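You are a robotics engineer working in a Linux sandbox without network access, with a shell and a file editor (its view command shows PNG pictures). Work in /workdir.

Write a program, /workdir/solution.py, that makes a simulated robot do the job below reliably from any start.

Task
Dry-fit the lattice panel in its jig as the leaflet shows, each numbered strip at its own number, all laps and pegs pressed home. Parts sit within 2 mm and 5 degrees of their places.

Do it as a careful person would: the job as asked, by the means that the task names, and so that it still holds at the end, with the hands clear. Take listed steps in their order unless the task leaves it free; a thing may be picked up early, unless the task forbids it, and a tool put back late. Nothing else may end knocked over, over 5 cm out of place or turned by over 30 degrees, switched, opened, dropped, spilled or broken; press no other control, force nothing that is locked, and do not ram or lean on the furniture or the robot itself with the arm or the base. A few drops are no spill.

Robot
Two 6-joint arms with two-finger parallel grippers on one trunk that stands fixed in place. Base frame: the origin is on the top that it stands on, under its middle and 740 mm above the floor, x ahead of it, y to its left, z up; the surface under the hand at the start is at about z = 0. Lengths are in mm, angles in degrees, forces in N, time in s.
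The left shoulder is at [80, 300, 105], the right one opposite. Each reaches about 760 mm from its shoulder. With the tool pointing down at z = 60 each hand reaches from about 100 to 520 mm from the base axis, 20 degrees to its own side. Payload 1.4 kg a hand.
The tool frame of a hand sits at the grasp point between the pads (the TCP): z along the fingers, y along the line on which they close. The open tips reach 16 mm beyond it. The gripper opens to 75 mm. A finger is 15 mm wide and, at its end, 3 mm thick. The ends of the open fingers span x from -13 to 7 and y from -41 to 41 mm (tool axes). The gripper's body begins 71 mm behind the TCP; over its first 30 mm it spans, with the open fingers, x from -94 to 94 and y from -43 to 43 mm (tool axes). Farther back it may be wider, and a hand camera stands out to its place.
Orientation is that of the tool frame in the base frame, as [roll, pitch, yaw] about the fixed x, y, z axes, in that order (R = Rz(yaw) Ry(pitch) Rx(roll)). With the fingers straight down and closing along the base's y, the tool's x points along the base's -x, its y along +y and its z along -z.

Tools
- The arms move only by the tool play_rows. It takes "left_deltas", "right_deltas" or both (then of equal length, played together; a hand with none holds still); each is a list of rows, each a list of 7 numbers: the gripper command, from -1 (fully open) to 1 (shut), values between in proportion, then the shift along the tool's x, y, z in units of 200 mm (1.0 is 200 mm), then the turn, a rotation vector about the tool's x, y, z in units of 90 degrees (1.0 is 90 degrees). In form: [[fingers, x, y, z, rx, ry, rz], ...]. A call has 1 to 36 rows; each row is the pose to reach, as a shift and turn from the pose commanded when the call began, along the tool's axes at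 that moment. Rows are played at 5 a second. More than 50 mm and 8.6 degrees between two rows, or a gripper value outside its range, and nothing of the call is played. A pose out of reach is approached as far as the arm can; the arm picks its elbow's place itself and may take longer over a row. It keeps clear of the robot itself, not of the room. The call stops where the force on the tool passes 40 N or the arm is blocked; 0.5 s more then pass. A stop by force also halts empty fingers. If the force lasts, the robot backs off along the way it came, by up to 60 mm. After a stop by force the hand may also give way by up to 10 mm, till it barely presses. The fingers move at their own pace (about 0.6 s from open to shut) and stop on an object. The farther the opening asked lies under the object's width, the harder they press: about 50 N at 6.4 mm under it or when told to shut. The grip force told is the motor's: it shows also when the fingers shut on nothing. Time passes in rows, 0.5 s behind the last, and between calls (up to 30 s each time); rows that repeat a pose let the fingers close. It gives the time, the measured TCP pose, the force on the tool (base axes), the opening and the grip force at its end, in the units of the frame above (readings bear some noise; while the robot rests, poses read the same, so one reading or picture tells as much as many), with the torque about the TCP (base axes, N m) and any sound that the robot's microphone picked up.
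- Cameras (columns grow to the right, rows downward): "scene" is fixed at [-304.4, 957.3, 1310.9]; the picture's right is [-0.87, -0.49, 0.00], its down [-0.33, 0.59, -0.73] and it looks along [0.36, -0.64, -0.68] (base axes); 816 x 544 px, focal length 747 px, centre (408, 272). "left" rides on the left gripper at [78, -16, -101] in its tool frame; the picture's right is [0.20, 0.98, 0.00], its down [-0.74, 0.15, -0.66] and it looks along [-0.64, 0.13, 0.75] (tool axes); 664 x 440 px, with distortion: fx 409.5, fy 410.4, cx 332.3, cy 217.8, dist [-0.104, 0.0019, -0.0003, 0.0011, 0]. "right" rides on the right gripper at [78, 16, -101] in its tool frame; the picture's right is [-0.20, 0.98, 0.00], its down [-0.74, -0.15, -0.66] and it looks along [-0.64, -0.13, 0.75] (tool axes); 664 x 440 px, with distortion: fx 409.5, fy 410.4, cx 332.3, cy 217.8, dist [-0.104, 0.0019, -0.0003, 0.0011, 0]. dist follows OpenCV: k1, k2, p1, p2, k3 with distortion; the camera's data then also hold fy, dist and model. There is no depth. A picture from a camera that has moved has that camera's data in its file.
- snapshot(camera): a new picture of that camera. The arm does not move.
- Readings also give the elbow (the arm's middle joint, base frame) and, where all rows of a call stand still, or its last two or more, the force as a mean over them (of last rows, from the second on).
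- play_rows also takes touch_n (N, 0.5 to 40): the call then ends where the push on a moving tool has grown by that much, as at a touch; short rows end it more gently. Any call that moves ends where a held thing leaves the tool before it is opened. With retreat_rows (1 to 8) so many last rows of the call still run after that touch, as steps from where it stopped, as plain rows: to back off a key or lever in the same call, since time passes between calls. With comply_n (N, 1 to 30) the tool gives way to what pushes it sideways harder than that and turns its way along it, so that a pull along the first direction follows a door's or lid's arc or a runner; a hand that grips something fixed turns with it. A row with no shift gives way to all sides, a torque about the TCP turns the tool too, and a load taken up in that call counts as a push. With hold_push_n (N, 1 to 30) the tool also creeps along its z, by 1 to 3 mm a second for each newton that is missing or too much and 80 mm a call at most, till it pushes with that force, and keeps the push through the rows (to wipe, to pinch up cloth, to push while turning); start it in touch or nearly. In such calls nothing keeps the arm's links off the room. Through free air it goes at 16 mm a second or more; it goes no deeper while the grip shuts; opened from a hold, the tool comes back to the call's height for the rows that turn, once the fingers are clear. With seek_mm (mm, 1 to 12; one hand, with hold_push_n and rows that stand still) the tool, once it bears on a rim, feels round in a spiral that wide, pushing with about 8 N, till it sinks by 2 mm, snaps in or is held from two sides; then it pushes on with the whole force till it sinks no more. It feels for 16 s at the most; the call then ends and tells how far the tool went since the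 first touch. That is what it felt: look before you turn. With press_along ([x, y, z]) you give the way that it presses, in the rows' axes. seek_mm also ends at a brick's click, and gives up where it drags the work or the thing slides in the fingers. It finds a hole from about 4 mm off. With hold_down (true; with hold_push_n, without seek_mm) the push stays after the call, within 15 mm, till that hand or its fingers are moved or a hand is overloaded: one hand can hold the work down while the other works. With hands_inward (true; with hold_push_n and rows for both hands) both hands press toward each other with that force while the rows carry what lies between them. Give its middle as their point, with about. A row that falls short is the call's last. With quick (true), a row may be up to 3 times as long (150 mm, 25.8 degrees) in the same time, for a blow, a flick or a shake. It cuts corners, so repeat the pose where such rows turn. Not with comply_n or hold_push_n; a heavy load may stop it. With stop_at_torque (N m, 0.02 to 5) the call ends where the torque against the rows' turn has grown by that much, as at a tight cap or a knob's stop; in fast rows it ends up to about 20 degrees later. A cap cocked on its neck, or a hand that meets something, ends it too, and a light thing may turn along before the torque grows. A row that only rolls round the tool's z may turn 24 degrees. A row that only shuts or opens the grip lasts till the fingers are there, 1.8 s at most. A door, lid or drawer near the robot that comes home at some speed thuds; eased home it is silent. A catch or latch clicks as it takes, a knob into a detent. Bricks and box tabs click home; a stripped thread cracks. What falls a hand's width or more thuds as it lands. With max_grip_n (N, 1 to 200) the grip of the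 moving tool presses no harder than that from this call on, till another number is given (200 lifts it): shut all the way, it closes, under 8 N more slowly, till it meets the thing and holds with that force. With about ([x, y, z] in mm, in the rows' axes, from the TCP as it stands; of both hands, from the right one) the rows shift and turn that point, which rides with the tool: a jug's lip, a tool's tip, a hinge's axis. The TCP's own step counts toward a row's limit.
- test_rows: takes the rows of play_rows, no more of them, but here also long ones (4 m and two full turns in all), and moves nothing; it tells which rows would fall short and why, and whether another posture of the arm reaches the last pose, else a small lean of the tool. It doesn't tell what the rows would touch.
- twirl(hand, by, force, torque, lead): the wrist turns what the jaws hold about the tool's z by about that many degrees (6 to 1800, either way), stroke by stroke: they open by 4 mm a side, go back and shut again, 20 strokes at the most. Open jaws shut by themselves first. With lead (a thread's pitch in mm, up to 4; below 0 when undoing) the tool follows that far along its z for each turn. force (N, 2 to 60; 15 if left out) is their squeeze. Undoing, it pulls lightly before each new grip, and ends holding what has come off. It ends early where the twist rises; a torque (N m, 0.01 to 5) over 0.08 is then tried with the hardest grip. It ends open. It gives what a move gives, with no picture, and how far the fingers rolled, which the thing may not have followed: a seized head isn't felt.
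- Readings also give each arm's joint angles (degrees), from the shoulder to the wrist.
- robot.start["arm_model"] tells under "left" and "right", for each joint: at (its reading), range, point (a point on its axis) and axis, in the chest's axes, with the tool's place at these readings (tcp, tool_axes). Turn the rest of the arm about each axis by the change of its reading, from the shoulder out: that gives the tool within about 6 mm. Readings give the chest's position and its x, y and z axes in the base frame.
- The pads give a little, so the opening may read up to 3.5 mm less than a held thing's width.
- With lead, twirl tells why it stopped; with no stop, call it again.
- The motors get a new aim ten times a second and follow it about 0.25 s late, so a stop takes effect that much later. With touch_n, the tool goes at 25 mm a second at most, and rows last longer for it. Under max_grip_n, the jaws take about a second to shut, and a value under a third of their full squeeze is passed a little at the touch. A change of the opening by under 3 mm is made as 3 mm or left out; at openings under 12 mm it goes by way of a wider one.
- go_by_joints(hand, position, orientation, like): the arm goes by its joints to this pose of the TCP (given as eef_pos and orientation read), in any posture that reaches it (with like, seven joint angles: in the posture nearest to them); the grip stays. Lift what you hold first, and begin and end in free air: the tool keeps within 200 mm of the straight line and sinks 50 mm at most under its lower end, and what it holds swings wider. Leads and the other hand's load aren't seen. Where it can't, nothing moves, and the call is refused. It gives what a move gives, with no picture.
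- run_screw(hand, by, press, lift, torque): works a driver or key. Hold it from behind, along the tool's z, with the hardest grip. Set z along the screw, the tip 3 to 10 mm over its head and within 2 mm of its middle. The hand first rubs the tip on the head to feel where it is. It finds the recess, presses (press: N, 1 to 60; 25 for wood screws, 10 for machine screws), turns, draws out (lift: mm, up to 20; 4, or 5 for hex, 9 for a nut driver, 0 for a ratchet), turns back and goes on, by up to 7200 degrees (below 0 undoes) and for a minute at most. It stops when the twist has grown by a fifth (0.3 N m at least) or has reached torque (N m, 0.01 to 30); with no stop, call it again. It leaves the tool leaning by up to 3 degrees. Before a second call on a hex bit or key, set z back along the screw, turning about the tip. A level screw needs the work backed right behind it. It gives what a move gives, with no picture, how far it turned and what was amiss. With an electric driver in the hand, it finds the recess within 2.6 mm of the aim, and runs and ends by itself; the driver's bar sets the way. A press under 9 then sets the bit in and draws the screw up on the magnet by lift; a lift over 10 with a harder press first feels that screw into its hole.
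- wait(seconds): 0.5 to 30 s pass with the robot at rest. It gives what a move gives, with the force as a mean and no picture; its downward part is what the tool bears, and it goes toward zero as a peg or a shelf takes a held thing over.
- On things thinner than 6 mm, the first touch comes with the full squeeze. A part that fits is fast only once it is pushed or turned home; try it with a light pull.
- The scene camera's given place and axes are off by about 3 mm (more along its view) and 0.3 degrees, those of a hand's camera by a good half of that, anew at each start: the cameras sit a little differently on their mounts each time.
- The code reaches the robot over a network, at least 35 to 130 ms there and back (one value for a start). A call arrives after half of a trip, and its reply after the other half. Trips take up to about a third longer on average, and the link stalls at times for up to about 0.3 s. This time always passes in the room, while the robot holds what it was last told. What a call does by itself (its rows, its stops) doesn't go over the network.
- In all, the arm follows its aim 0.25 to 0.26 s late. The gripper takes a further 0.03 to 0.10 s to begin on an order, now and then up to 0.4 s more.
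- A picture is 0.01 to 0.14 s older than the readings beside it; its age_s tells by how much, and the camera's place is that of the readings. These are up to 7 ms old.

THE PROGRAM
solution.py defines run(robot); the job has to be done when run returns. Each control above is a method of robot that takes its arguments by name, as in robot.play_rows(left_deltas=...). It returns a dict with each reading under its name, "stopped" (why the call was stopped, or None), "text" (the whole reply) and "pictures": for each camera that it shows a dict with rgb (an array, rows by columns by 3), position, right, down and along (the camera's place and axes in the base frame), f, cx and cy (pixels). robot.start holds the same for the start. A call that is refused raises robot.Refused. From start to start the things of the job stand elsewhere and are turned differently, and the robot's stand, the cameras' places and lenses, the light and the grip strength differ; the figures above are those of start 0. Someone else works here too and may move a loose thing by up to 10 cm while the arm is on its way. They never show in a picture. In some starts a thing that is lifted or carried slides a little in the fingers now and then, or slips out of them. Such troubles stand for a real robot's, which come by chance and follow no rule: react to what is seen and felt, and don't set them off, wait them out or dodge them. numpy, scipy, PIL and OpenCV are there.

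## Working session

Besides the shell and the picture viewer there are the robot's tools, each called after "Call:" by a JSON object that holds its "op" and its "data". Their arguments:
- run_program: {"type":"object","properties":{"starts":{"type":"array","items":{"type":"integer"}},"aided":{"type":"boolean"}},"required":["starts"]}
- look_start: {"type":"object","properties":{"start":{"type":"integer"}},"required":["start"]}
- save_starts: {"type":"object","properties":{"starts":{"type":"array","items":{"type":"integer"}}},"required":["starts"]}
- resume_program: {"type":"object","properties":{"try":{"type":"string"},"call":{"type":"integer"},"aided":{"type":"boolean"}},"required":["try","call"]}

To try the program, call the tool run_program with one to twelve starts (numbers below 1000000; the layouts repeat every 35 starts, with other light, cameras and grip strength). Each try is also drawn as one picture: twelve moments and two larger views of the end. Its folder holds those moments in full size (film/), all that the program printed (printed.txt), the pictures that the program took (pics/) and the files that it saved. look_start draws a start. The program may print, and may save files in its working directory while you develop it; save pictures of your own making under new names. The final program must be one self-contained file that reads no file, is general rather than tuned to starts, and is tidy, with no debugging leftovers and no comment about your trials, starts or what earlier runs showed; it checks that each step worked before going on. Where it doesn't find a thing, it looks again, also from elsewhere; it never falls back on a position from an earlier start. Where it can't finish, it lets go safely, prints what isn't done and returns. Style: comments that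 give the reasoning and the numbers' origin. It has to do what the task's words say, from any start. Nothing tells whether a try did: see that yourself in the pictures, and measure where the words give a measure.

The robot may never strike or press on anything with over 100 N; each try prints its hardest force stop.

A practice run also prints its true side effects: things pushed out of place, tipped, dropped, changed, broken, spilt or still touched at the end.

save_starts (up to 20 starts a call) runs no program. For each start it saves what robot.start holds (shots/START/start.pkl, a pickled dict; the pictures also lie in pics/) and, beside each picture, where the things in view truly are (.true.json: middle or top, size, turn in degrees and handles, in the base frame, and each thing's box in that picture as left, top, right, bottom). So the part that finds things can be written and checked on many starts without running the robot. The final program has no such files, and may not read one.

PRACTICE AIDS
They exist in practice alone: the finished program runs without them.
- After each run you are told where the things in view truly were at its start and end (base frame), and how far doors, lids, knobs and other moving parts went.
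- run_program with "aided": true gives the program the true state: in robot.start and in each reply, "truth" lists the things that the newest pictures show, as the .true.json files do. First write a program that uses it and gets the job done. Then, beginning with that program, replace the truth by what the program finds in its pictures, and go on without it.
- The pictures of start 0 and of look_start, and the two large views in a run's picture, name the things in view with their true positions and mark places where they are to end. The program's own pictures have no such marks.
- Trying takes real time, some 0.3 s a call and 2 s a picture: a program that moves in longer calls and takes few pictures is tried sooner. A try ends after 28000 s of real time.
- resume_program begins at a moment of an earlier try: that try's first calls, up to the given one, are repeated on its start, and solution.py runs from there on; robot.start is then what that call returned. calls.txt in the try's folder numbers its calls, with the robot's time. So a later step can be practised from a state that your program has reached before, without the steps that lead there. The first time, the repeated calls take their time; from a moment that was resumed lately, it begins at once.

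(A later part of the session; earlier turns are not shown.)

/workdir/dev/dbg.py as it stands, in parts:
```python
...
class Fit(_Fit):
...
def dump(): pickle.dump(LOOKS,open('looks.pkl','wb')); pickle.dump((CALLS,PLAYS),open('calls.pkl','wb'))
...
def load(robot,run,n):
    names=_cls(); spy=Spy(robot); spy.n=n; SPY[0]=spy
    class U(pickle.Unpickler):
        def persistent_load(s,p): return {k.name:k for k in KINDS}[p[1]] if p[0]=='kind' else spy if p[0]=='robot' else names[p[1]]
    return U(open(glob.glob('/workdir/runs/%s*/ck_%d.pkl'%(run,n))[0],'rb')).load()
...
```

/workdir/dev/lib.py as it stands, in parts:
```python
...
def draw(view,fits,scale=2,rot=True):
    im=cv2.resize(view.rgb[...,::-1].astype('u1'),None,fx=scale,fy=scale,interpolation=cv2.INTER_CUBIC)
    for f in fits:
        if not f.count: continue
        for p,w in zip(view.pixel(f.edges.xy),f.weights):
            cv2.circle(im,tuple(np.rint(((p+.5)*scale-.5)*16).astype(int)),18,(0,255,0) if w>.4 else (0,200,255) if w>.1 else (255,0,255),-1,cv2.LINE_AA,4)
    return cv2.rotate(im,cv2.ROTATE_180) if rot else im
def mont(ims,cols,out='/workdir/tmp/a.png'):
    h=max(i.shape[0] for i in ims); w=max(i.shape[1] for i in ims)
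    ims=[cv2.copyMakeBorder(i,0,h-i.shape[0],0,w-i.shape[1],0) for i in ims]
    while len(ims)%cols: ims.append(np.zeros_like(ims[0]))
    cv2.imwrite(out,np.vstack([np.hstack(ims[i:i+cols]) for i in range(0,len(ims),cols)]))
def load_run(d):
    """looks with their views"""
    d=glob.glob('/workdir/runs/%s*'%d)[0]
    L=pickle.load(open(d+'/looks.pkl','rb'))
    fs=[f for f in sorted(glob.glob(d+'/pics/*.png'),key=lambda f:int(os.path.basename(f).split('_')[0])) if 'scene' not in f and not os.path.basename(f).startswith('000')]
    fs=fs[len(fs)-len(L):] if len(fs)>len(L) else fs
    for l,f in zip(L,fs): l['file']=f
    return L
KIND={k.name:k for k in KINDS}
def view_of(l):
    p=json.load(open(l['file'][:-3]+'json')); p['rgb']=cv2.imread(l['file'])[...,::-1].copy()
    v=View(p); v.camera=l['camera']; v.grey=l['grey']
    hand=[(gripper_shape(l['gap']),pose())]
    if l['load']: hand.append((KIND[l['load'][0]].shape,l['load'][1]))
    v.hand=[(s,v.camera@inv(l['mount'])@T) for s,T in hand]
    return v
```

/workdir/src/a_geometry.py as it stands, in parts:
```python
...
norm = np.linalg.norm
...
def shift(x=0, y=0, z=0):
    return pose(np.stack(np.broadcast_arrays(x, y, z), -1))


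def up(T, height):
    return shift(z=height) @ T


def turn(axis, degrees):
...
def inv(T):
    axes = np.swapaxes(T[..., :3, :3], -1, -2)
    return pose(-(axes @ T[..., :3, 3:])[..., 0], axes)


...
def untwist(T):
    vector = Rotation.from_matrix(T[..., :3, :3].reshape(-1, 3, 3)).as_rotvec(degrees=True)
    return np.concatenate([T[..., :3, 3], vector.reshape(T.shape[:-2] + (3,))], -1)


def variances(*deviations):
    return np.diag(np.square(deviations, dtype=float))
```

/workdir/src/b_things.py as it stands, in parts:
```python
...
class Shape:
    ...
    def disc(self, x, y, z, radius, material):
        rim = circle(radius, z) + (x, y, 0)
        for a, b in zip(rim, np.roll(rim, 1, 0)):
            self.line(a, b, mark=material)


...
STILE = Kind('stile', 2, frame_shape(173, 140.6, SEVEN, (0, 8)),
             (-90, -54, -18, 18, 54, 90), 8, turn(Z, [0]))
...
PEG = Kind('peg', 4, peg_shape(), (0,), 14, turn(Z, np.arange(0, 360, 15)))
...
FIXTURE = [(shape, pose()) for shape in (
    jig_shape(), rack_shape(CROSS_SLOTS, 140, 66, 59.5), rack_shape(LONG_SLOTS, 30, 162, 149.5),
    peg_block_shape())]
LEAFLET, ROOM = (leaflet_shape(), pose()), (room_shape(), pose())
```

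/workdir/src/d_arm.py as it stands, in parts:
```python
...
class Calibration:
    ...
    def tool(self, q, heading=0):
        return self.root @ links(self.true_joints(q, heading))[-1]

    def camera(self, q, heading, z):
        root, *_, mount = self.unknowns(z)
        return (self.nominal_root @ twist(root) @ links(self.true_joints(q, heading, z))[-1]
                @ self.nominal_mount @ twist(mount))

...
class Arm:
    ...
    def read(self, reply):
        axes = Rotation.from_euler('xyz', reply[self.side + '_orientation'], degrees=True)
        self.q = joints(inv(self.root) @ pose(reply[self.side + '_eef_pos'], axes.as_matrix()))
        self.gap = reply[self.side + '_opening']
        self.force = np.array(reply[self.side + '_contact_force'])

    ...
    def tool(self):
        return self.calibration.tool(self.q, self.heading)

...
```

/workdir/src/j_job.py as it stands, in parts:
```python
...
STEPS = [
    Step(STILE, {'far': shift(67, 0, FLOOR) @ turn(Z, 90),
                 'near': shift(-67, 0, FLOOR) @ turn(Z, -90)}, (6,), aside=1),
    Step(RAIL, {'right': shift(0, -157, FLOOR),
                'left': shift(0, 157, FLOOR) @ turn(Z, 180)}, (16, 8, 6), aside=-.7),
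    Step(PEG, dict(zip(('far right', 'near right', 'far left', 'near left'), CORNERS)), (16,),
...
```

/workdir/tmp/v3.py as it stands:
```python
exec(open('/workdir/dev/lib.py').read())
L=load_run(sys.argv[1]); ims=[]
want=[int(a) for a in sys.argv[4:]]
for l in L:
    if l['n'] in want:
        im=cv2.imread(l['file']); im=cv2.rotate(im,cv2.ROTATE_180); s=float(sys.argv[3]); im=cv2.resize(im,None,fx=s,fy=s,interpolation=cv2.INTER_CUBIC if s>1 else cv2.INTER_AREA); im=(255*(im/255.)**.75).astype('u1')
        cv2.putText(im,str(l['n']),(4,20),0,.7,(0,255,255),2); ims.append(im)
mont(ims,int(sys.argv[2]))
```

```bash
cd /workdir && ls runs/024_start4 | head -30 | tr '\n' ' '; cat > tmp/s1.py <<'E'
exec(open('/workdir/dev/lib.py').read())
def series(run,n0,n1,goal):
    d=glob.glob('/workdir/runs/%s*'%run)[0]
    CALLS,PLAYS=pickle.load(open(d+'/calls.pkl','rb')); L=pickle.load(open(d+'/looks.pkl','rb'))
    names={c.__name__:c for c in globals().values() if isinstance(c,type)}
    class U(pickle.Unpickler):
        def persistent_load(s,p): return KIND[p[1]] if p[0]=='kind' else None if p[0]=='robot' else names[p[1]]
    cks=sorted(int(os.path.basename(f)[3:-4]) for f in glob.glob(d+'/ck_*.pkl'))
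    w=U(open(d+'/ck_%d.pkl'%min([c for c in cks if c>=n1]+[cks[-1]]),'rb')).load()
    for p in PLAYS:
        if n0<=p['n']<=n1 and p['load']:
            l=[l for l in L if l['n']<p['n'] and l['load']][-1]
            arm=[a for a in w.arms if a.side==p['side']][0]
            corr=l['camera']@inv(l['mount'])@inv(arm.calibration.tool(l['q'],l['heading']))
            T=corr@arm.calibration.tool(p['q'])@l['load'][1]
            G=goal if (inv(goal)@T)[0,0]>0 else goal@turn(Z,180)
            print(p['n'],len(p['aims']),untwist(inv(G)@T).round(1),p['force'])
if __name__=='__main__':
    series('024_start4',144,196,STEPS[1].places['right'])
E
python3 tmp/s1.py
```

```text
calls.pkl calls.txt ck_109.pkl ck_129.pkl ck_212.pkl ck_251.pkl ck_271.pkl ck_305.pkl ck_333.pkl ck_361.pkl ck_386.pkl ck_408.pkl ck_432.pkl ck_464.pkl ck_486.pkl ck_508.pkl ck_530.pkl ck_562.pkl ck_563.pkl ck_564.pkl ck_565.pkl ck_566.pkl ck_567.pkl ck_63.pkl ck_86.pkl film film.png log.txt looks.pkl pics 144 4 [ 0.1 -0.8 27.9 -0.   0.1  0.2] [-0.2  0.   0. ]
145 3 [ 0.5 -0.2 21.4  0.1  0.   0.1] [-0.1  0.2  0.9]
146 2 [ 0.9 -0.4 19.4  0.   0.  -0.3] [-0.6 -0.7  0.2]
147 5 [ 1.2 -0.8 12.2 -0.1  0.  -0.2] [ 0.8 -0.1  0.1]
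148 5 [ 0.9 -0.6  8.1 -0.1  0.  -0.2] [-0.1 -0.3  3.3]
149 18 [ 2.1 -0.6  7.9  0.2 -0.5  0.1] [-0.8  0.7  2.3]
150 18 [ 1.1 -0.7  7.8  0.2 -0.3  0.2] [-0.6  0.3  1.1]
151 18 [ 2.7 -3.   7.7 -0.5 -0.5  0.1] [-0.8 -0.8  2.9]
152 18 [ 1.9 -0.3  7.3 -0.  -0.8  0. ] [ 0.7 -1.1  3.3]
153 18 [ 1.4 -0.6  6.7  0.2 -1.   0.1] [ 2.1 -1.7  3.3]
154 4 [ 0.9  0.7  3.7  0.9 -0.5 -0.1] [-1.3  2.  11.9]
155 2 [ 1.9  0.2  5.5  0.3 -0.6  0. ] [ 1.5 -0.7  5.1]
156 18 [-1.4  0.   5.8  0.1 -0.4 -0. ] [ 0.  -0.7  1. ]
157 4 [-1.5  1.   3.5  0.6 -0.1 -0. ] [-1.6  1.9 13.1]
158 2 [-1.4  0.3  5.7  0.3 -0.3 -0.1] [-0.3 -1.   4.2]
159 18 [-1.7 -1.5  5.7  0.1 -0.6 -0.4] [ 1.5 -0.3  1.4]
160 18 [-0.8 -0.1  6.5  0.1 -0.4 -0. ] [ 0.9 -2.1  3.3]
161 18 [ 0.2 -0.1  6.   0.2 -0.6 -0. ] [ 0.1 -0.3  1.5]
162 4 [-0.1  0.7  2.5  0.5 -0.4 -0.1] [-1.3  1.1 15.5]
163 2 [ 0.5  0.2  5.   0.3 -0.5  0. ] [-1.9  1.9  2. ]
164 18 [ 1.  -0.4  5.9 -0.  -0.6  0. ] [-0.8  0.3  0.7]
165 4 [ 0.4  0.6  2.8  0.5 -0.3 -0.1] [-0.2  1.6 14.8]
166 2 [ 0.5 -0.2  5.4  0.3 -0.5 -0.1] [-0.6  0.7  2.4]
167 18 [-1.6 -0.9  5.6  0.1 -0.3 -0.1] [-0.5  0.   1.8]
168 2 [-1.  -0.8  6.   0.1 -0.4 -0. ] [ 0.3 -0.4 -0.5]
169 7 [-1.9  0.5 29.6  0.4 -0.2 -0.1] [ 0.3  0.4 -1.5]
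170 3 [-0.2 -0.6 34.  -0.  -0.1 -0.1] [-0.2 -0.1 -0.6]
172 4 [ 0.  -1.2 28.2 -0.2 -0.1 -0.2] [-0.2  0.1  0.1]
173 3 [ 0.1 -1.4 22.2  0.1  0.1  0.1] [-0.4  0.   0.2]
174 3 [-0.2  0.4 17.3  0.1  0.4 -0. ] [ 0.5 -1.4 -0.3]
175 4 [-0.5  0.5  9.8  0.1  0.3 -0. ] [ 0.6 -1.3 -0.5]
176 5 [ 0.5 -0.6  6.7 -0.1 -0.1 -0.1] [-0.5 -0.6  2.7]
177 18 [ 1.3  0.   6.2  0.3 -0.3  0. ] [-0.3  2.1  0.6]
178 18 [ 1.4 -1.1  6.2 -0.  -0.6 -0.1] [-0.7  0.6  2.5]
179 18 [ 1.7 -0.6  6.1 -0.  -0.6  0. ] [0.5 0.  0.8]
180 18 [ 0.  -0.4  5.9  0.3 -0.5 -0.1] [-0.3  1.3  1.7]
181 18 [ 0.2 -1.3  6.3  0.2 -0.5  0.1] [ 1.4 -1.8  2.6]
182 4 [ 0.8  0.2  3.8  0.5 -0.3  0.2] [-0.5  0.2 12.1]
183 2 [ 0.8 -0.8  6.1 -0.  -0.7  0.1] [ 1.4 -2.6  5. ]
184 18 [-1.4 -0.4  6.   0.2  0.1  0.1] [ 1.4 -0.1  3.5]
185 18 [-0.8 -0.8  6.2  0.2 -0.2 -0. ] [ 0.4 -0.2  4.1]
186 18 [-0.6  0.   5.8  0.2 -0.2  0.1] [-0.4  0.1  0.5]
187 4 [-1.6  0.4  3.4  0.5 -0.  -0.1] [-0.5  0.3 15. ]
188 2 [-0.7 -0.3  5.7  0.2 -0.2 -0. ] [1.2 0.8 5. ]
189 18 [-1.7 -1.1  5.7  0.2 -0.2 -0.4] [-1.   0.1  2. ]
190 2 [-1.5 -1.1  6.2  0.2 -0.2 -0.3] [ 0.3 -0.2  1.4]
191 7 [-2.5 -0.3 30.8  0.3 -0.2 -0.4] [ 1.   0.3 -1. ]
192 3 [-0.9 -0.9 34.7 -0.  -0.1 -0.2] [-0.4  1.2 -1.2]
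194 3 [ 1.7  0.1 28.1 -0.4  0.2 -0.1] [0.2 0.3 0.8]
195 3 [ 1.4 -0.  22.5 -0.4  0.2 -0.1] [-0.9  0.   0.7]
196 3 [ 0.1  1.2 16.4  0.2  0.6  0. ] [ 0.   1.4 -0.4]
```

```bash
cd /workdir && python3 tmp/v3.py 024_start4 2 1.2 143 171 193 234
```

```text
(no output)
```

View /workdir/tmp/a.png

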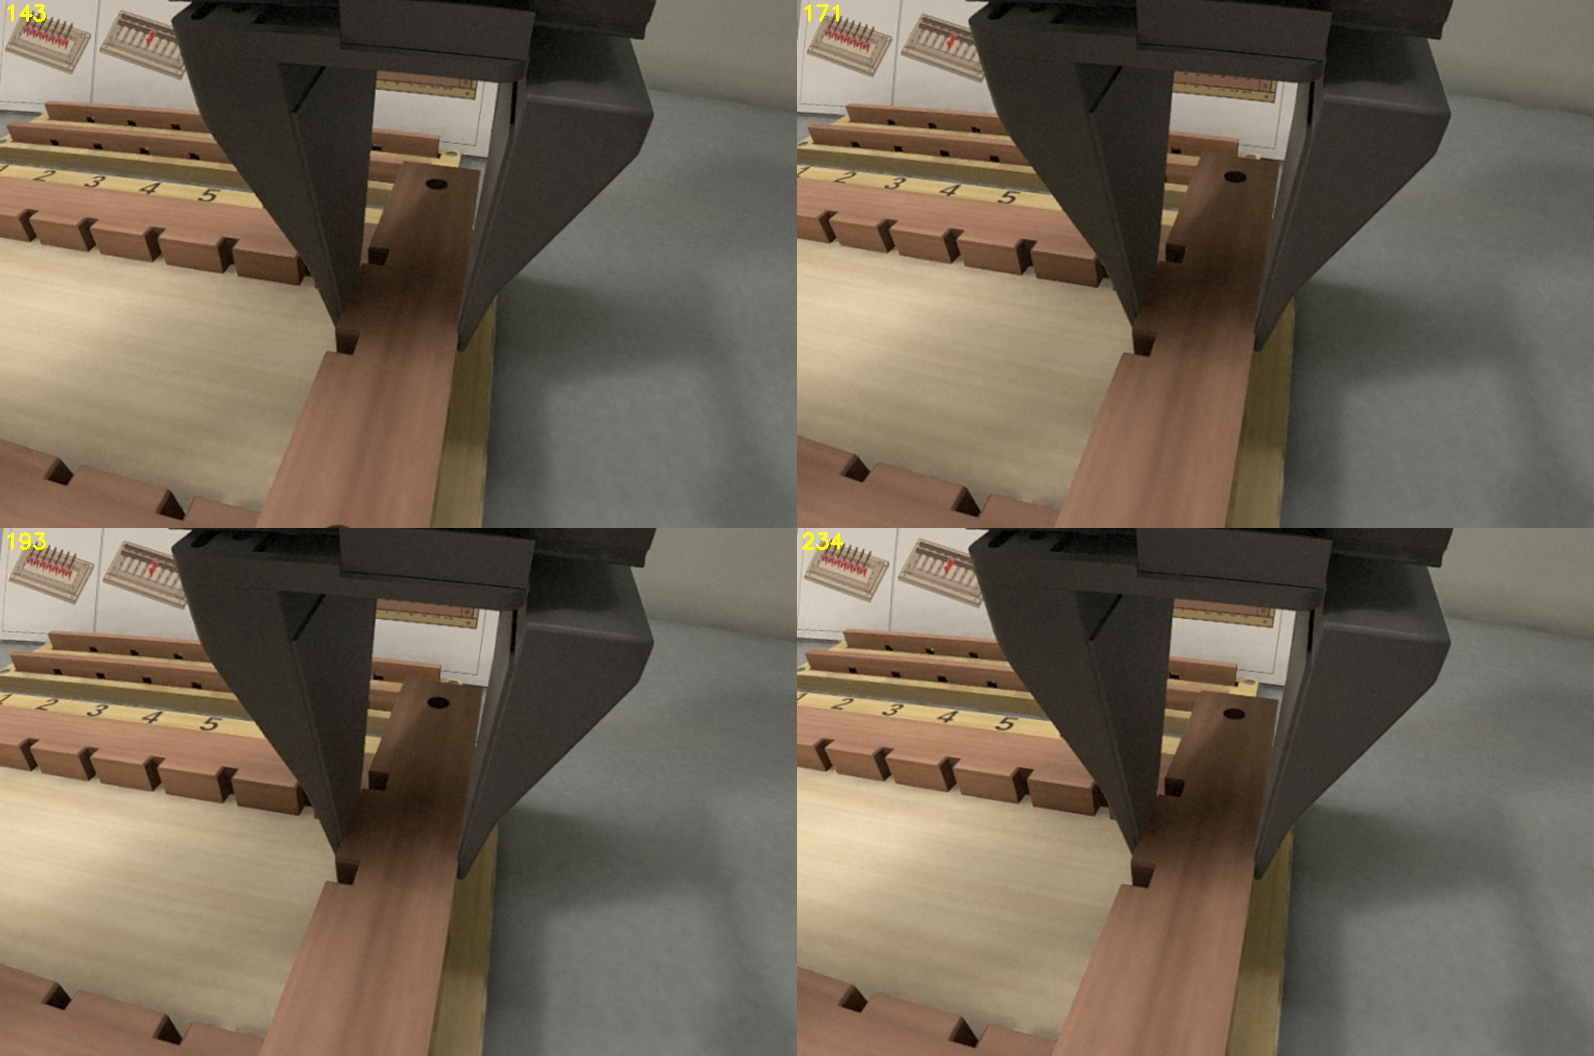

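```bash
cd /workdir && cat > tmp/s2.py <<'E'
exec(open('/workdir/dev/lib.py').read())
L=load_run('024_start4'); ims=[]
for l in L:
    if l['n'] in (143,171,193,199,200,201,202,234,285) or 196<l['n']<215:
        v=view_of(l); things=[(KIND[k].shape,T) for k,T,f in l['parts'] if T is not None]
        out=[]
        for k,T,f in l['parts']:
            if k=='stile':
                others=FIXTURE+[t for t in things if t[1] is not T]+v.hand
                fit=Fit(v,[(STILE.shape,T)],others,T,variances(1,1.5,.1,.1,.05,.5))
                out.append('%s %.2f %d'%(fit.x[[0,1,5]],fit.share,fit.count))
        print(l['n'],l['anchored'],out)
        if l['load']:
            tool=v.camera@inv(l['mount'])
            for sp in ((1.2,.6,.7,.3,.6,.3),(3,.6,3,.3,4,.3),(1,.6,1,.3,4,.5)):
                fit=Fit(v,v.hand[1:],v.hand[:1]+FIXTURE+[LEAFLET]+things,tool@shift(z=12),variances(*sp)); print('    ',fit.x,round(fit.share,2),fit.count)
            if l['n'] in (143,171,193,234): ims.append(draw(v,[fit],1.2))
mont(ims,2)
E
python3 tmp/s2.py
```

```text
143 True ['[ 0.05  0.09 -0.05] 0.70 43', '[0.32 0.09 0.07] 0.78 160']
     [ 0.32 -0.61 -0.92  0.04  0.44 -0.2 ] 0.39 83
     [ 0.46 -0.66 -1.1   0.06  0.48 -0.19] 0.39 83
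     [ 0.35 -0.62 -0.97  0.08  0.49 -0.22] 0.39 83
171 True ['[-0.4   0.3  -0.05] 0.71 42', '[0.22 0.36 0.02] 0.79 163']
     [ 0.01 -0.08  0.69 -0.07  0.36 -0.48] 0.28 81
     [-0.31  0.02  1.14 -0.07  0.3  -0.44] 0.35 63
     [-0.52 -0.28 -0.01  0.1  -2.34  0.24] 0.34 75
193 True ['[-1.34  1.49 -0.16] 0.66 41', '[ 0.29  0.12 -0.07] 0.76 161']
     [-0.14 -0.15  0.71 -0.05 -0.23 -0.52] 0.35 64
     [-0.52 -0.46 -0.4   0.13 -3.05  0.21] 0.32 77
     [-0.48 -0.48 -0.43  0.1  -3.08  0.24] 0.32 78
234 True ['[-1.3   1.41 -0.01] 0.65 41', '[0.85 0.29 0.1 ] 0.76 161']
     [-0.4  -0.1   0.23  0.09 -0.19  0.04] 0.41 69
     [-0.27 -0.16 -0.    0.15 -0.08 -0.02] 0.41 70
     [-0.33 -0.14  0.11  0.12 -0.14  0.01] 0.41 70
285 True ['[0. 0. 0.] 0.00 0', '[ 0.07 -0.13  0.39] 0.77 113']
     [-0.54 -0.44 -0.37  0.11  0.06 -0.14] 0.47 98
     [-0.52 -0.45 -0.42  0.1   0.07 -0.14] 0.47 98
     [-0.51 -0.44 -0.42  0.11  0.08 -0.15] 0.47 98
```

View /workdir/tmp/a.png

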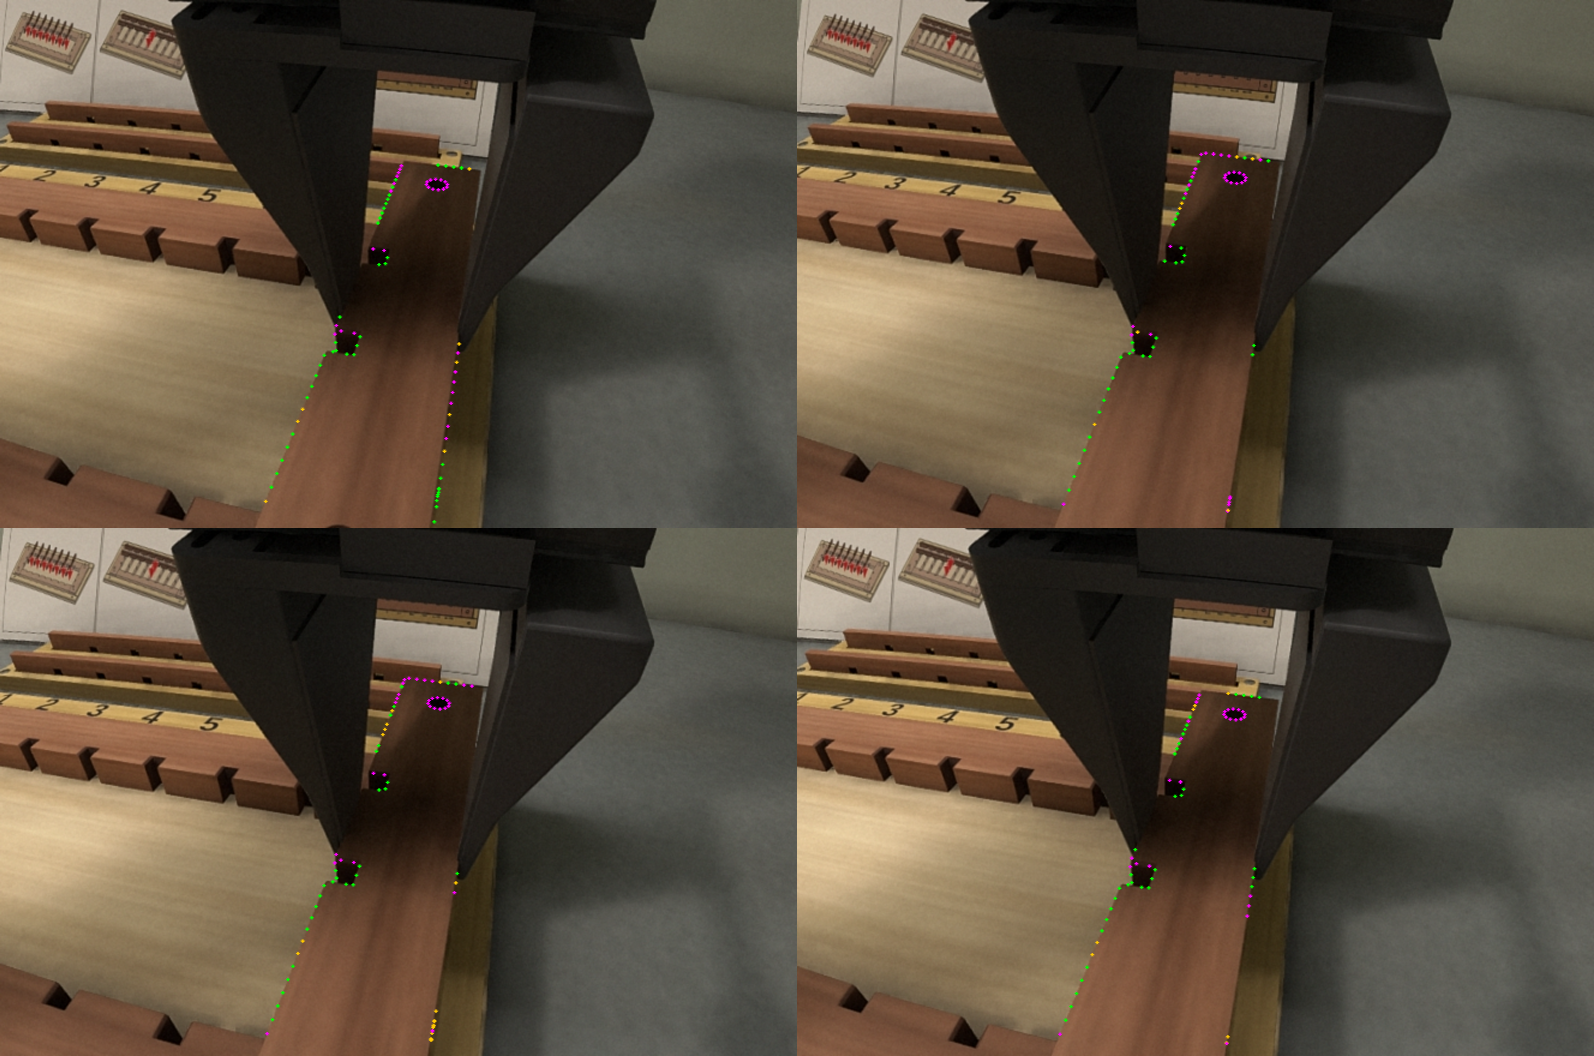

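```bash
cd /workdir && sed -i 's/            self.line(a, b, mark=material)/            self.line(b, a, mark=material)/' src/b_things.py && python3 tmp/s2.py | head -20; cat > tmp/s3.py <<'E'
exec(open('/workdir/dev/lib.py').read())
for run in ('024_start4','024_start3','024_start1'):
  for l in load_run(run):
    if l['load']:
        v=view_of(l); things=[(KIND[k].shape,T) for k,T,f in l['parts'] if T is not None]
        tool=v.camera@inv(l['mount']); o=[]
        for sp in ((1,.6,.7,.3,.6,.3),(2.5,.6,2.5,.3,3.5,.3)):
            fit=Fit(v,v.hand[1:],v.hand[:1]+FIXTURE+[LEAFLET]+things,tool@shift(z=12),variances(*sp)); o.append('%s %.2f %d'%(fit.x.round(1),fit.share,fit.count))
        print(run[-1],l['n'],l['load'][0][:5],*o)
E
python3 tmp/s3.py | tr -s ' '
```

```text
143 True ['[ 0.05  0.09 -0.05] 0.70 43', '[0.32 0.09 0.07] 0.78 160']
     [ 0.32 -0.61 -0.94  0.04  0.4  -0.2 ] 0.52 83
     [ 0.45 -0.64 -1.11  0.07  0.45 -0.21] 0.53 83
     [ 0.35 -0.62 -1.01  0.08  0.44 -0.22] 0.53 83
171 True ['[-0.4   0.3  -0.05] 0.71 42', '[0.22 0.36 0.02] 0.79 163']
     [-0.53 -0.35 -0.34  0.15 -2.34  0.22] 0.48 71
     [-0.63 -0.26  0.03  0.16 -2.61  0.29] 0.5 73
     [-0.61 -0.26  0.04  0.12 -2.64  0.32] 0.5 73
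193 True ['[-1.34  1.49 -0.16] 0.66 41', '[ 0.29  0.12 -0.07] 0.76 161']
     [-0.14 -0.17  0.63 -0.04 -0.43 -0.48] 0.32 67
     [-0.5  -0.47 -0.47  0.13 -3.11  0.22] 0.47 78
     [-0.5  -0.47 -0.44  0.1  -3.14  0.24] 0.46 78
234 True ['[-1.3   1.41 -0.01] 0.65 41', '[0.85 0.29 0.1 ] 0.76 161']
     [-0.41 -0.11  0.19  0.11 -0.27  0.05] 0.56 70
     [-0.25 -0.18 -0.09  0.16 -0.16 -0.01] 0.55 72
     [-0.26 -0.18 -0.06  0.16 -0.18 -0.  ] 0.55 71
285 True ['[0. 0. 0.] 0.00 0', '[ 0.07 -0.13  0.39] 0.77 113']
     [-0.54 -0.47 -0.49  0.08 -0.07 -0.11] 0.57 99
     [-0.53 -0.47 -0.5   0.1  -0.07 -0.1 ] 0.57 99
     [-0.52 -0.46 -0.5   0.1  -0.07 -0.11] 0.57 98
4 73 stile [-0.3 0.1 -0.1 0. -0.1 0.2] 0.82 97 [-0.3 0.1 -0.1 0. -0.2 0.2] 0.82 97
4 75 stile [ 0.5 -0.1 -0.5 -0. 0.2 -0. ] 0.71 97 [ 0.6 -0.1 -0.6 -0. 0.3 -0. ] 0.71 97
4 97 stile [-1. 0.1 0.5 -0.1 0.1 -0.1] 0.75 113 [-1. 0.1 0.6 -0.1 0.1 -0.1] 0.75 113
4 99 stile [-0.1 -0. -0.6 -0. 0.2 0.1] 0.66 102 [ 0. 0.1 -1. -0. 0.3 0.1] 0.65 106
4 119 rail [-0.3 -0.2 -0.1 -0.1 -0.5 0. ] 0.86 91 [-0.3 -0.2 -0.1 -0.1 -0.5 0. ] 0.86 91
4 122 rail [-0.1 0.2 0.2 -0.1 -0.1 -0. ] 0.81 93 [-0.2 0.2 0.2 -0.1 -0.1 -0. ] 0.81 93
4 141 rail [-0.6 0.1 -0.5 0.2 -0.2 -0.3] 0.71 92 [-0.6 0.1 -0.5 0.2 -0.3 -0.3] 0.71 92
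4 143 rail [ 0.3 -0.6 -0.9 0. 0.4 -0.2] 0.52 83 [ 0.4 -0.6 -1.1 0.1 0.4 -0.2] 0.53 83
4 171 rail [-0.5 -0.4 -0.4 0.1 -2.3 0.2] 0.48 72 [-0.6 -0.3 0. 0.2 -2.6 0.3] 0.50 73
4 193 rail [-0.1 -0.2 0.6 -0. -0.4 -0.5] 0.32 66 [-0.5 -0.5 -0.5 0.1 -3.1 0.2] 0.47 78
4 216 rail [-0.5 -0.5 -0.6 0.2 -2.3 0.2] 0.64 93 [-1.5 -0.4 -0.3 0.1 -2.1 0.2] 0.64 94
4 232 rail [-0.3 -0.5 -0.7 0.2 -0.3 0. ] 0.66 93 [-0.2 -0.5 -0.8 0.2 -0.3 0. ] 0.66 92
4 234 rail [-0.4 -0.1 0.2 0.1 -0.3 0.1] 0.56 70 [-0.2 -0.2 -0.1 0.2 -0.2 -0. ] 0.55 72
4 262 rail [-0.3 0.1 -0.4 -0. -0. -0. ] 0.86 90 [-0.3 0.1 -0.4 -0. -0. -0. ] 0.86 90
4 264 rail [-0. -0.2 -0.1 -0.1 -0. -0. ] 0.78 89 [-0. -0.2 -0.1 -0.1 -0. -0. ] 0.78 89
4 283 rail [-0.2 -0.4 -0.2 0.1 -0.1 -0.1] 0.57 98 [-0.2 -0.4 -0.2 0.1 -0.1 -0.1] 0.57 98
4 285 rail [-0.5 -0.5 -0.5 0.1 -0.1 -0.1] 0.57 99 [-0.5 -0.5 -0.5 0.1 -0.1 -0.1] 0.57 99
4 315 peg [ 0.2 0. 0.1 0.3 -0.2 -0. ] 0.62 25 [ 0.7 0. 0.6 0.3 -2.4 -0. ] 0.59 27
4 317 peg [-0.1 0.3 -0.1 0. -0.1 0. ] 0.04 23 [ 4.4 1.1 -0.3 -0.1 1. 0. ] 0.09 23
4 343 peg [ 0.2 -0.2 0.2 0. 0. -0. ] 0.74 21 [ 0.4 -0. 0.6 0.2 -1.4 -0. ] 0.57 22
4 345 peg [ 2.3 0.1 0.7 -0. 0.1 -0. ] 0.14 27 [ 2. 0. 2.4 -0. -1.1 0. ] 0.14 28
4 371 peg [-0.3 -0.2 0.2 0. -0. 0. ] 0.55 25 [-0.2 -0.1 1.7 0. -2.3 0. ] 0.62 23
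4 373 peg [ 0. 0.3 0. -0.1 0. 0. ] 0.30 24 [-0.2 0.3 0.2 -0.1 0.5 0. ] 0.33 22
4 396 peg [-0.1 -0.2 0.2 -0. 0. 0. ] 0.58 22 [-0.9 -0.1 1.2 -0. 0.7 0. ] 0.64 20
4 398 peg [-0.3 -0.6 0.1 0.1 -0. -0. ] 0.32 22 [-0.9 -0.4 1.5 0. -0.3 -0. ] 0.30 24
4 420 cross [ 0.1 -0.1 0.5 0.1 -0.4 -0. ] 0.66 49 [-0.1 -0.1 0.7 0.1 -1. 0. ] 0.67 48
4 422 cross [-0.3 0.1 0.1 0. -0.6 0.1] 0.83 50 [-0.7 0.1 0.5 0.1 -1.6 0.2] 0.84 50
4 442 cross [-0.1 -0.1 0.7 0.2 -0.5 0.2] 0.64 56 [-0.5 -0.1 1. 0.2 -1.4 0.3] 0.65 55
4 444 cross [-0.3 0. 0.1 0.1 -0.5 -0. ] 0.80 56 [-0.6 0.1 0.3 0.2 -1.6 0.1] 0.82 55
4 474 cross [-0.2 -0.1 0.8 0.1 -0.5 0. ] 0.64 53 [-0.5 -0.1 1.1 0.1 -1.5 0.1] 0.67 51
4 476 cross [-0.2 0. 0.1 0. -0.4 0.1] 0.72 54 [-0.4 0. 0.3 0.1 -1.1 0.2] 0.74 52
4 496 cross [ 0.6 -0.1 0.1 0.2 -0.5 0.1] 0.76 52 [ 0.3 -0.1 0.3 0.2 -1. 0.1] 0.76 51
4 498 cross [-0.3 0.1 0.3 0.2 -0.3 0.1] 0.74 51 [-0.7 0.1 0.8 0.2 -0.7 0.1] 0.74 53
4 518 cross [-0.5 -0.1 1. 0.1 -0.5 0.2] 0.61 55 [-0.9 0. 1.4 0.1 -1.5 0.3] 0.63 50
4 520 cross [-0.3 -0. 0.2 0.1 -0.6 0. ] 0.78 52 [-0.6 -0. 0.4 0.2 -1.5 0.1] 0.79 50
4 540 cross [-0.5 0.1 1.4 0.1 -0.2 -0.1] 0.56 55 [-1. 0.2 2.2 0.1 -0.9 0. ] 0.58 55
4 542 cross [-0.3 -0.1 0.8 0.1 -0.3 0. ] 0.68 55 [-0.8 -0. 1.3 0.2 -0.9 0.1] 0.70 56
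3 65 stile [ 0.1 -0.3 0.1 0.1 -0.2 -0.1] 0.79 111 [ 0.1 -0.3 0.1 0.1 -0.3 -0.1] 0.79 111
3 67 stile [ 0.1 0.2 -0.2 0.1 -0.1 -0. ] 0.66 97 [ 0.1 0.2 -0.2 0.1 -0.1 -0.1] 0.66 97
3 88 stile [ 0.4 -0.2 0.4 0.1 -0.2 -0. ] 0.80 88 [ 0.4 -0.2 0.5 0.1 -0.2 -0. ] 0.80 88
3 90 stile [-0.1 -0. 2.3 -0.1 0.9 -0. ] 0.80 88 [-0.1 -0.1 2.5 -0.1 1.1 0. ] 0.81 91
3 109 stile [-0.3 -0.1 -0.1 -0.1 -0.1 0.2] 0.73 88 [-0.3 -0.1 -0.1 -0.1 -0.1 0.2] 0.73 88
3 111 stile [ 0.3 -0. 1.6 -0.1 2.4 -0.3] 0.59 88 [ 0.2 -0.1 1.6 -0. 3.5 -0.1] 0.71 96
3 132 rail [-1.8 -0.3 -0.8 0.1 -0. -0.1] 0.75 97 [-1.8 -0.3 -0.8 0.1 0. -0.1] 0.74 97
3 153 rail [-0.3 -0.3 -0.1 0. -0.1 0.2] 0.75 97 [-0.3 -0.3 -0.1 0. -0.1 0.2] 0.75 97
3 155 rail [-0.2 0.1 0.3 -0. 0.1 0. ] 0.64 98 [-0.3 0.1 0.4 -0. 0.1 0. ] 0.64 98
3 189 rail [ 0.2 -0.2 -0.5 0. -0. 0. ] 0.88 96 [ 0.2 -0.2 -0.5 0. -0. 0. ] 0.88 96
3 191 rail [ 0. 0.3 -0.5 0. 0.1 -0. ] 0.82 97 [ 0.1 0.3 -0.6 0. 0.1 -0. ] 0.82 97
3 210 rail [ 0.1 -0.3 -0.4 -0. -0. 0.2] 0.71 98 [ 0.2 -0.3 -0.5 0. -0. 0.2] 0.71 98
3 212 rail [ 0.1 -0.2 -0.3 -0. -0.1 -0. ] 0.60 82 [ 0.3 -0.2 -0.6 0. -0. -0. ] 0.61 85
3 237 peg [-0.6 -0.2 0.2 -0. -0.1 -0. ] 0.80 26 [-0.7 0. 1.5 -0. -2.2 -0.1] 0.67 36
3 239 peg [-0. -0.1 0.3 -0. -0. -0. ] 0.53 29 [-0.5 0. 1.5 -0. -0.3 -0. ] 0.56 28
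3 261 peg [-0.7 -0.2 -0. -0. -0.1 -0. ] 0.83 23 [-0.9 -0.1 1. -0.1 -1.4 -0. ] 0.80 25
3 263 peg [ 0.3 -0. 0.1 -0. 0. -0. ] 0.16 25 [ 0.2 -0. 0.2 -0. 0.3 -0. ] 0.16 25
3 289 peg [-0.6 -0.1 0.1 -0. -0. 0. ] 0.60 22 [-1.6 -0.1 0.8 -0.1 1.9 0. ] 0.59 23
3 291 peg [-0. 0. -0. 0. -0. 0.] 0.11 23 [-0.1 0.1 1. -0.1 -1.7 0. ] 0.10 27
3 313 peg [-0.5 -0.1 0.2 -0. -0. 0. ] 0.55 24 [-1.4 0.2 2.4 -0. -0.6 0. ] 0.69 22
3 315 peg [ 1.2 0.7 0.2 -0.1 0.1 0. ] 0.01 23 [ 2.6 0.8 0.4 -0.1 -1. 0. ] 0.02 26
3 340 cross [-1.5 -0.1 0.9 0.1 -0.4 0.1] 0.57 57 [ 5.3 -2.1 -7.9 0.8 3.7 -0.3] 0.49 55
3 342 cross [-0. -0. 0.3 -0.1 -0.4 0.1] 0.62 57 [-0.2 0. 0.5 -0.1 -1. 0.2] 0.63 57
3 363 cross [-0.2 -0.1 0.4 -0. -0.2 0.1] 0.40 55 [-0.6 0. 0.9 0. -1.1 0.2] 0.41 58
3 365 cross [-0.1 -0.1 0.7 -0. -0.5 0.2] 0.67 55 [-0.6 0. 1.1 0.1 -1.6 0.3] 0.68 57
3 386 cross [-0. -0.1 0.2 0.1 -0. 0. ] 0.41 58 [-0.2 0. 0.7 0.1 -0.2 0.1] 0.42 59
3 388 cross [ 0.1 0. 0.7 0.1 -0.3 0.1] 0.62 61 [-0.1 0.1 1.1 0.1 -0.5 0.1] 0.62 59
3 409 cross [-1.4 -0.4 -0.2 0.1 -0.1 0. ] 0.66 26 [-1.6 -0.4 0. 0.1 -0.7 -0. ] 0.65 25
3 411 cross [ 0. -0.1 0. 0. -0. -0. ] 0.40 26 [-0. -0.1 0.1 0. -0.1 -0. ] 0.40 26
3 435 cross [-2. 0.2 1.3 0.6 -0.1 0.1] 0.71 56 [-2.4 0.3 1.8 0.6 -0.6 0.2] 0.72 56
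3 437 cross [-0.2 0.1 0.5 0.1 -0.3 0. ] 0.68 56 [-0.5 0.2 0.8 0.2 -0.8 0.1] 0.69 56
3 457 cross [-1.5 0.1 0.6 -0.1 -0.1 0.1] 0.84 56 [-1.7 0.1 0.8 0. -0.5 0.2] 0.83 55
3 459 cross [-0.2 0.1 0.4 0.2 -0.2 0. ] 0.77 55 [-0.4 0.1 0.6 0.2 -0.5 0.1] 0.77 55
3 479 cross [-2.1 0.3 1.5 0.4 -0.4 -0.1] 0.57 51 [-2.4 0.4 2.1 0.3 -0.6 -0.1] 0.59 51
3 481 cross [-0.2 -0. 0.6 0.2 -0.1 0.1] 0.84 51 [-0.3 0. 0.8 0.2 -0.1 0.1] 0.84 51
3 505 long [ 0.3 -0.2 0. 0.2 -0. 0. ] 0.30 55 [ 0.7 -0.2 0.1 0.1 -0. 0. ] 0.30 55
3 507 long [-0.1 -0.1 -0.1 0. -0. 0.1] 0.19 49 [ 1.4 1.6 3.9 0.1 -1.6 0. ] 0.26 42
3 531 long [ 0.1 -0.1 0.1 0. 0. 0. ] 0.17 50 [-1.1 -0.4 0.2 -0. 0.9 -0.1] 0.17 52
3 533 long [-0.8 -0.1 0.1 -0.1 0.3 -0. ] 0.28 50 [-1.1 -0. 0.8 -0.1 0.6 -0.1] 0.33 49
1 50 stile [ 0.1 0.4 -0.1 0.1 0.1 0.1] 0.77 119 [ 0.2 0.4 -0.1 0. 0.1 0.1] 0.76 120
1 52 stile [-0.2 -0. -0.1 0.2 -0. -0.1] 0.64 114 [-0.2 -0. -0.1 0.2 -0. -0.1] 0.64 114
1 74 stile [-1.3 0.5 -0.3 -0. 0. -0.1] 0.71 109 [-1.4 0.5 -0.2 -0. 0. -0.1] 0.71 109
1 76 stile [-0. 0. 0.1 0.1 -0.1 0. ] 0.58 111 [-0.1 0. 0.2 0.1 -0.1 0. ] 0.58 111
1 100 rail [ 0.6 0.2 0. 0.1 0.1 -0.2] 0.73 96 [ 0.7 0.2 -0. 0.1 0.1 -0.2] 0.73 96
1 102 rail [ 0. 0. 0.1 0.1 -0.1 0.1] 0.60 74 [-0.1 0. 0.2 0. -0.1 0.1] 0.60 74
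1 125 rail [ 1.4 0.3 -1. 0. -0.4 0.1] 0.76 98 [ 1.7 0.3 -1.2 -0.1 -0.4 0.1] 0.76 98
1 127 rail [ 0.2 0. -0.1 -0.1 -0. 0. ] 0.73 94 [ 0.2 0. -0.1 -0.1 -0. 0. ] 0.73 94
1 146 rail [-0.8 -0. -0.2 0.1 -0.3 -0. ] 0.79 102 [-0.8 -0. -0.2 0.1 -0.3 -0. ] 0.79 102
1 148 rail [-1. -0.1 0.3 0.1 0.3 -0.1] 0.59 103 [-1. -0.1 0.4 0.1 0.3 -0.1] 0.59 103
1 172 peg [-0.6 0.3 -0.1 0. -0.1 0. ] 0.51 32 [-0.6 0.3 0.3 -0.1 -0.7 0. ] 0.64 27
1 174 peg [ 2.2 -0.5 1. 0. -0.1 -0. ] 0.15 29 [ 1.7 -0.3 1.7 0. 0.4 -0. ] 0.11 34
1 203 peg [-0.4 0.3 -0. -0. 0. -0. ] 0.53 23 [-0.8 0.3 0.5 -0. 0.5 -0. ] 0.52 23
1 205 peg [ 1.4 0.5 0.1 0.1 0.2 -0. ] 0.10 29 [ 2. 0.3 -0. 0.1 -0.9 0. ] 0.09 27
1 237 peg [-0. 0.3 0.1 -0. 0. 0. ] 0.61 21 [-0.1 0.4 1.3 -0. -1.4 0. ] 0.66 20
1 239 peg [ 0.7 0.9 -0. -0. 0.1 0. ] 0.08 30 [ 3.8 0.4 1.3 -0.1 3. 0. ] 0.14 32
1 261 peg [-0.2 0.3 0.2 -0. -0. 0. ] 0.70 21 [-0.7 0.4 1.3 -0. -0.3 0. ] 0.75 20
1 263 peg [ 0.4 0.6 0.1 -0.1 0.1 0. ] 0.17 22 [ 0.3 0.5 -0.5 -0.1 1.1 0. ] 0.18 22
1 286 cross [-1. 0.2 0.8 0.2 -0.5 0.3] 0.59 58 [-1.2 0.3 1.2 0.2 -1.2 0.4] 0.61 58
1 288 cross [-0.1 -0.2 0.1 0.2 -0.4 0.1] 0.83 57 [-0.2 -0.2 0.2 0.2 -0.9 0.2] 0.82 58
1 309 cross [-2.3 0.4 1.3 0.5 -0.4 0.1] 0.62 60 [-2.8 0.5 1.9 0.5 -1.2 0.3] 0.66 59
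1 311 cross [-0.1 0. 0.5 0.1 -0.3 0.1] 0.76 60 [-0.4 0. 0.7 0.1 -0.7 0.2] 0.76 60
1 332 cross [-0.4 0.3 1.3 0.2 -0.3 0.1] 0.56 58 [-0.9 0.4 1.9 0.1 -0.9 0.2] 0.59 58
1 334 cross [-0.2 -0. 0.5 -0. -0.3 0.1] 0.65 58 [-0.5 0. 0.7 0. -0.7 0.1] 0.66 58
1 355 cross [-0.7 0.3 1. 0.3 -0.1 0.1] 0.85 60 [-0.8 0.4 1.2 0.3 -0.1 0.1] 0.85 60
1 357 cross [-0.2 -0.1 0.2 0. 0.1 0.1] 0.55 60 [-0.2 -0.1 0.3 0. 0.1 0.1] 0.55 60
1 377 cross [-1.6 0.2 1.7 0.1 -0.1 0.1] 0.67 58 [-2.1 0.3 2.3 0.2 -0.6 0.2] 0.70 58
1 379 cross [-0.3 0. 0.6 0.1 -0.3 0.1] 0.71 58 [-0.6 0.1 1. 0.1 -0.8 0.2] 0.72 58
1 406 cross [-1.4 0.2 1.4 0.2 -0.1 0. ] 0.58 56 [-2. 0.3 2.1 0.1 -0.7 0.2] 0.60 57
1 408 cross [-0.3 0.1 0.6 -0. -0.3 0.1] 0.64 57 [-0.6 0.2 0.7 0. -1. 0.2] 0.64 59
1 428 cross [-0.7 0.2 1.5 0.2 -0.3 0.1] 0.55 58 [-1.3 0.3 2.2 0.1 -1. 0.3] 0.59 57
1 430 cross [-0.3 0.1 0.6 0. -0.4 0.1] 0.76 58 [-0.7 0.1 0.9 0.1 -1. 0.2] 0.77 58
1 460 long [-0.1 -0.4 -0.2 0. 0.2 0.1] 0.50 54 [-0. -0.3 0.1 -0. 1. -0. ] 0.51 53
1 462 long [-1. -0.2 -0.6 0.1 0.4 0. ] 0.35 51 [-1.1 -0.3 -1. 0. 0.6 -0. ] 0.39 50
1 496 long [-0.3 -0.5 0.4 0.1 0. 0.1] 0.31 57 [-4.2 -3.4 -8.6 0.8 2.7 -0.7] 0.48 58
1 498 long [-0.7 -0.6 0.5 0.2 0.1 0.2] 0.41 53 [-1.5 -0.1 2.7 0.1 0.5 0.1] 0.42 52
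```

```bash
cd /workdir && cat > tmp/s4.py <<'E'
exec(open('/workdir/dev/lib.py').read())
import collections
R=collections.defaultdict(list)
for run in ('024_start4','024_start3','024_start1'):
  for l in load_run(run)[20::2]:
    if not l['anchored']: continue
    v=view_of(l); things=[(KIND[k].shape,T) for k,T,f in l['parts'] if T is not None]
    for k,T,f in l['parts']:
        if not f: continue
        kind=KIND[k]; others=FIXTURE+[t for t in things if t[1] is not T]+v.hand
        if norm(v.camera[:3,3]-T[:3,3])>350: continue
        ends=np.array([[0,0,1,0,np.radians(s*kind.length/2),0] for s in (-1,1)])
        prior=variances(.4,.4,2.5,.3,min(np.degrees(5/kind.length),2) if kind is not PEG else .5,.15)
        o=[]
        for dz in (0,2.5):
            T2=up(T,dz); fit=Fit(v,[(kind.shape,T2)],others,T2,prior)
            C=np.linalg.inv(fit.information+np.linalg.inv(prior))
            o+=[*(ends@fit.x+dz),np.sqrt(np.diag(ends@C@ends.T)).max(),fit.share,fit.count]
        if o[4]>=12: R[k].append(o)
pickle.dump(dict(R),open('/workdir/tmp/seat.pkl','wb'))
for k,r in R.items():
    r=np.array(r); print(k,len(r),'share',np.percentile(r[:,3],[10,50,90]),'sig',np.percentile(r[:,2],[10,50,90]))
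    for c in (0,5):
        g=r[(r[:,c+2]<.9)&(r[:,c+3]>.35)]
        if len(g): print('   n',len(g),'mid',np.percentile(g[:,c:c+2].mean(1),[0,5,50,95,100]),'worst end',np.percentile(g[:,c:c+2].max(1),[50,90,100]))
E
OMP_NUM_THREADS=1 timeout 570 python3 tmp/s4.py
```

```text
stile 53 share [0.5  0.78 0.85] sig [0.45 0.67 1.71]
   n 35 mid [-0.56 -0.52 -0.19  0.24  0.54] worst end [-0.01  0.61  0.87]
   n 35 mid [-0.53 -0.5  -0.15  0.35  0.58] worst end [0.03 0.56 0.93]
rail 31 share [0.66 0.81 0.91] sig [0.3  0.48 1.28]
   n 26 mid [-0.63 -0.45 -0.12  0.25  0.3 ] worst end [-0.01  0.47  0.77]
   n 26 mid [-0.59 -0.42 -0.08  0.43  1.77] worst end [0.03 0.7  1.91]
peg 21 share [0.36 0.54 0.65] sig [0.23 0.29 0.33]
   n 19 mid [-0.46 -0.19  0.1   1.4   1.9 ] worst end [0.11 0.79 1.91]
   n 17 mid [-0.13 -0.08  0.18  2.05  2.51] worst end [0.19 1.62 2.53]
cross strip 56 share [0.62 0.74 0.88] sig [0.3  0.42 0.66]
   n 52 mid [-1.16 -0.84 -0.23  0.28  0.45] worst end [-0.18  0.45  0.96]
   n 52 mid [-1.08 -0.75 -0.13  0.34  0.49] worst end [-0.05  0.52  1.14]
long strip 3 share [0.84 0.87 0.87] sig [0.82 0.84 1.02]
   n 2 mid [0.09 0.09 0.15 0.21 0.22] worst end [0.35 0.46 0.49]
   n 2 mid [0.16 0.16 0.23 0.29 0.3 ] worst end [0.51 0.63 0.66]
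```

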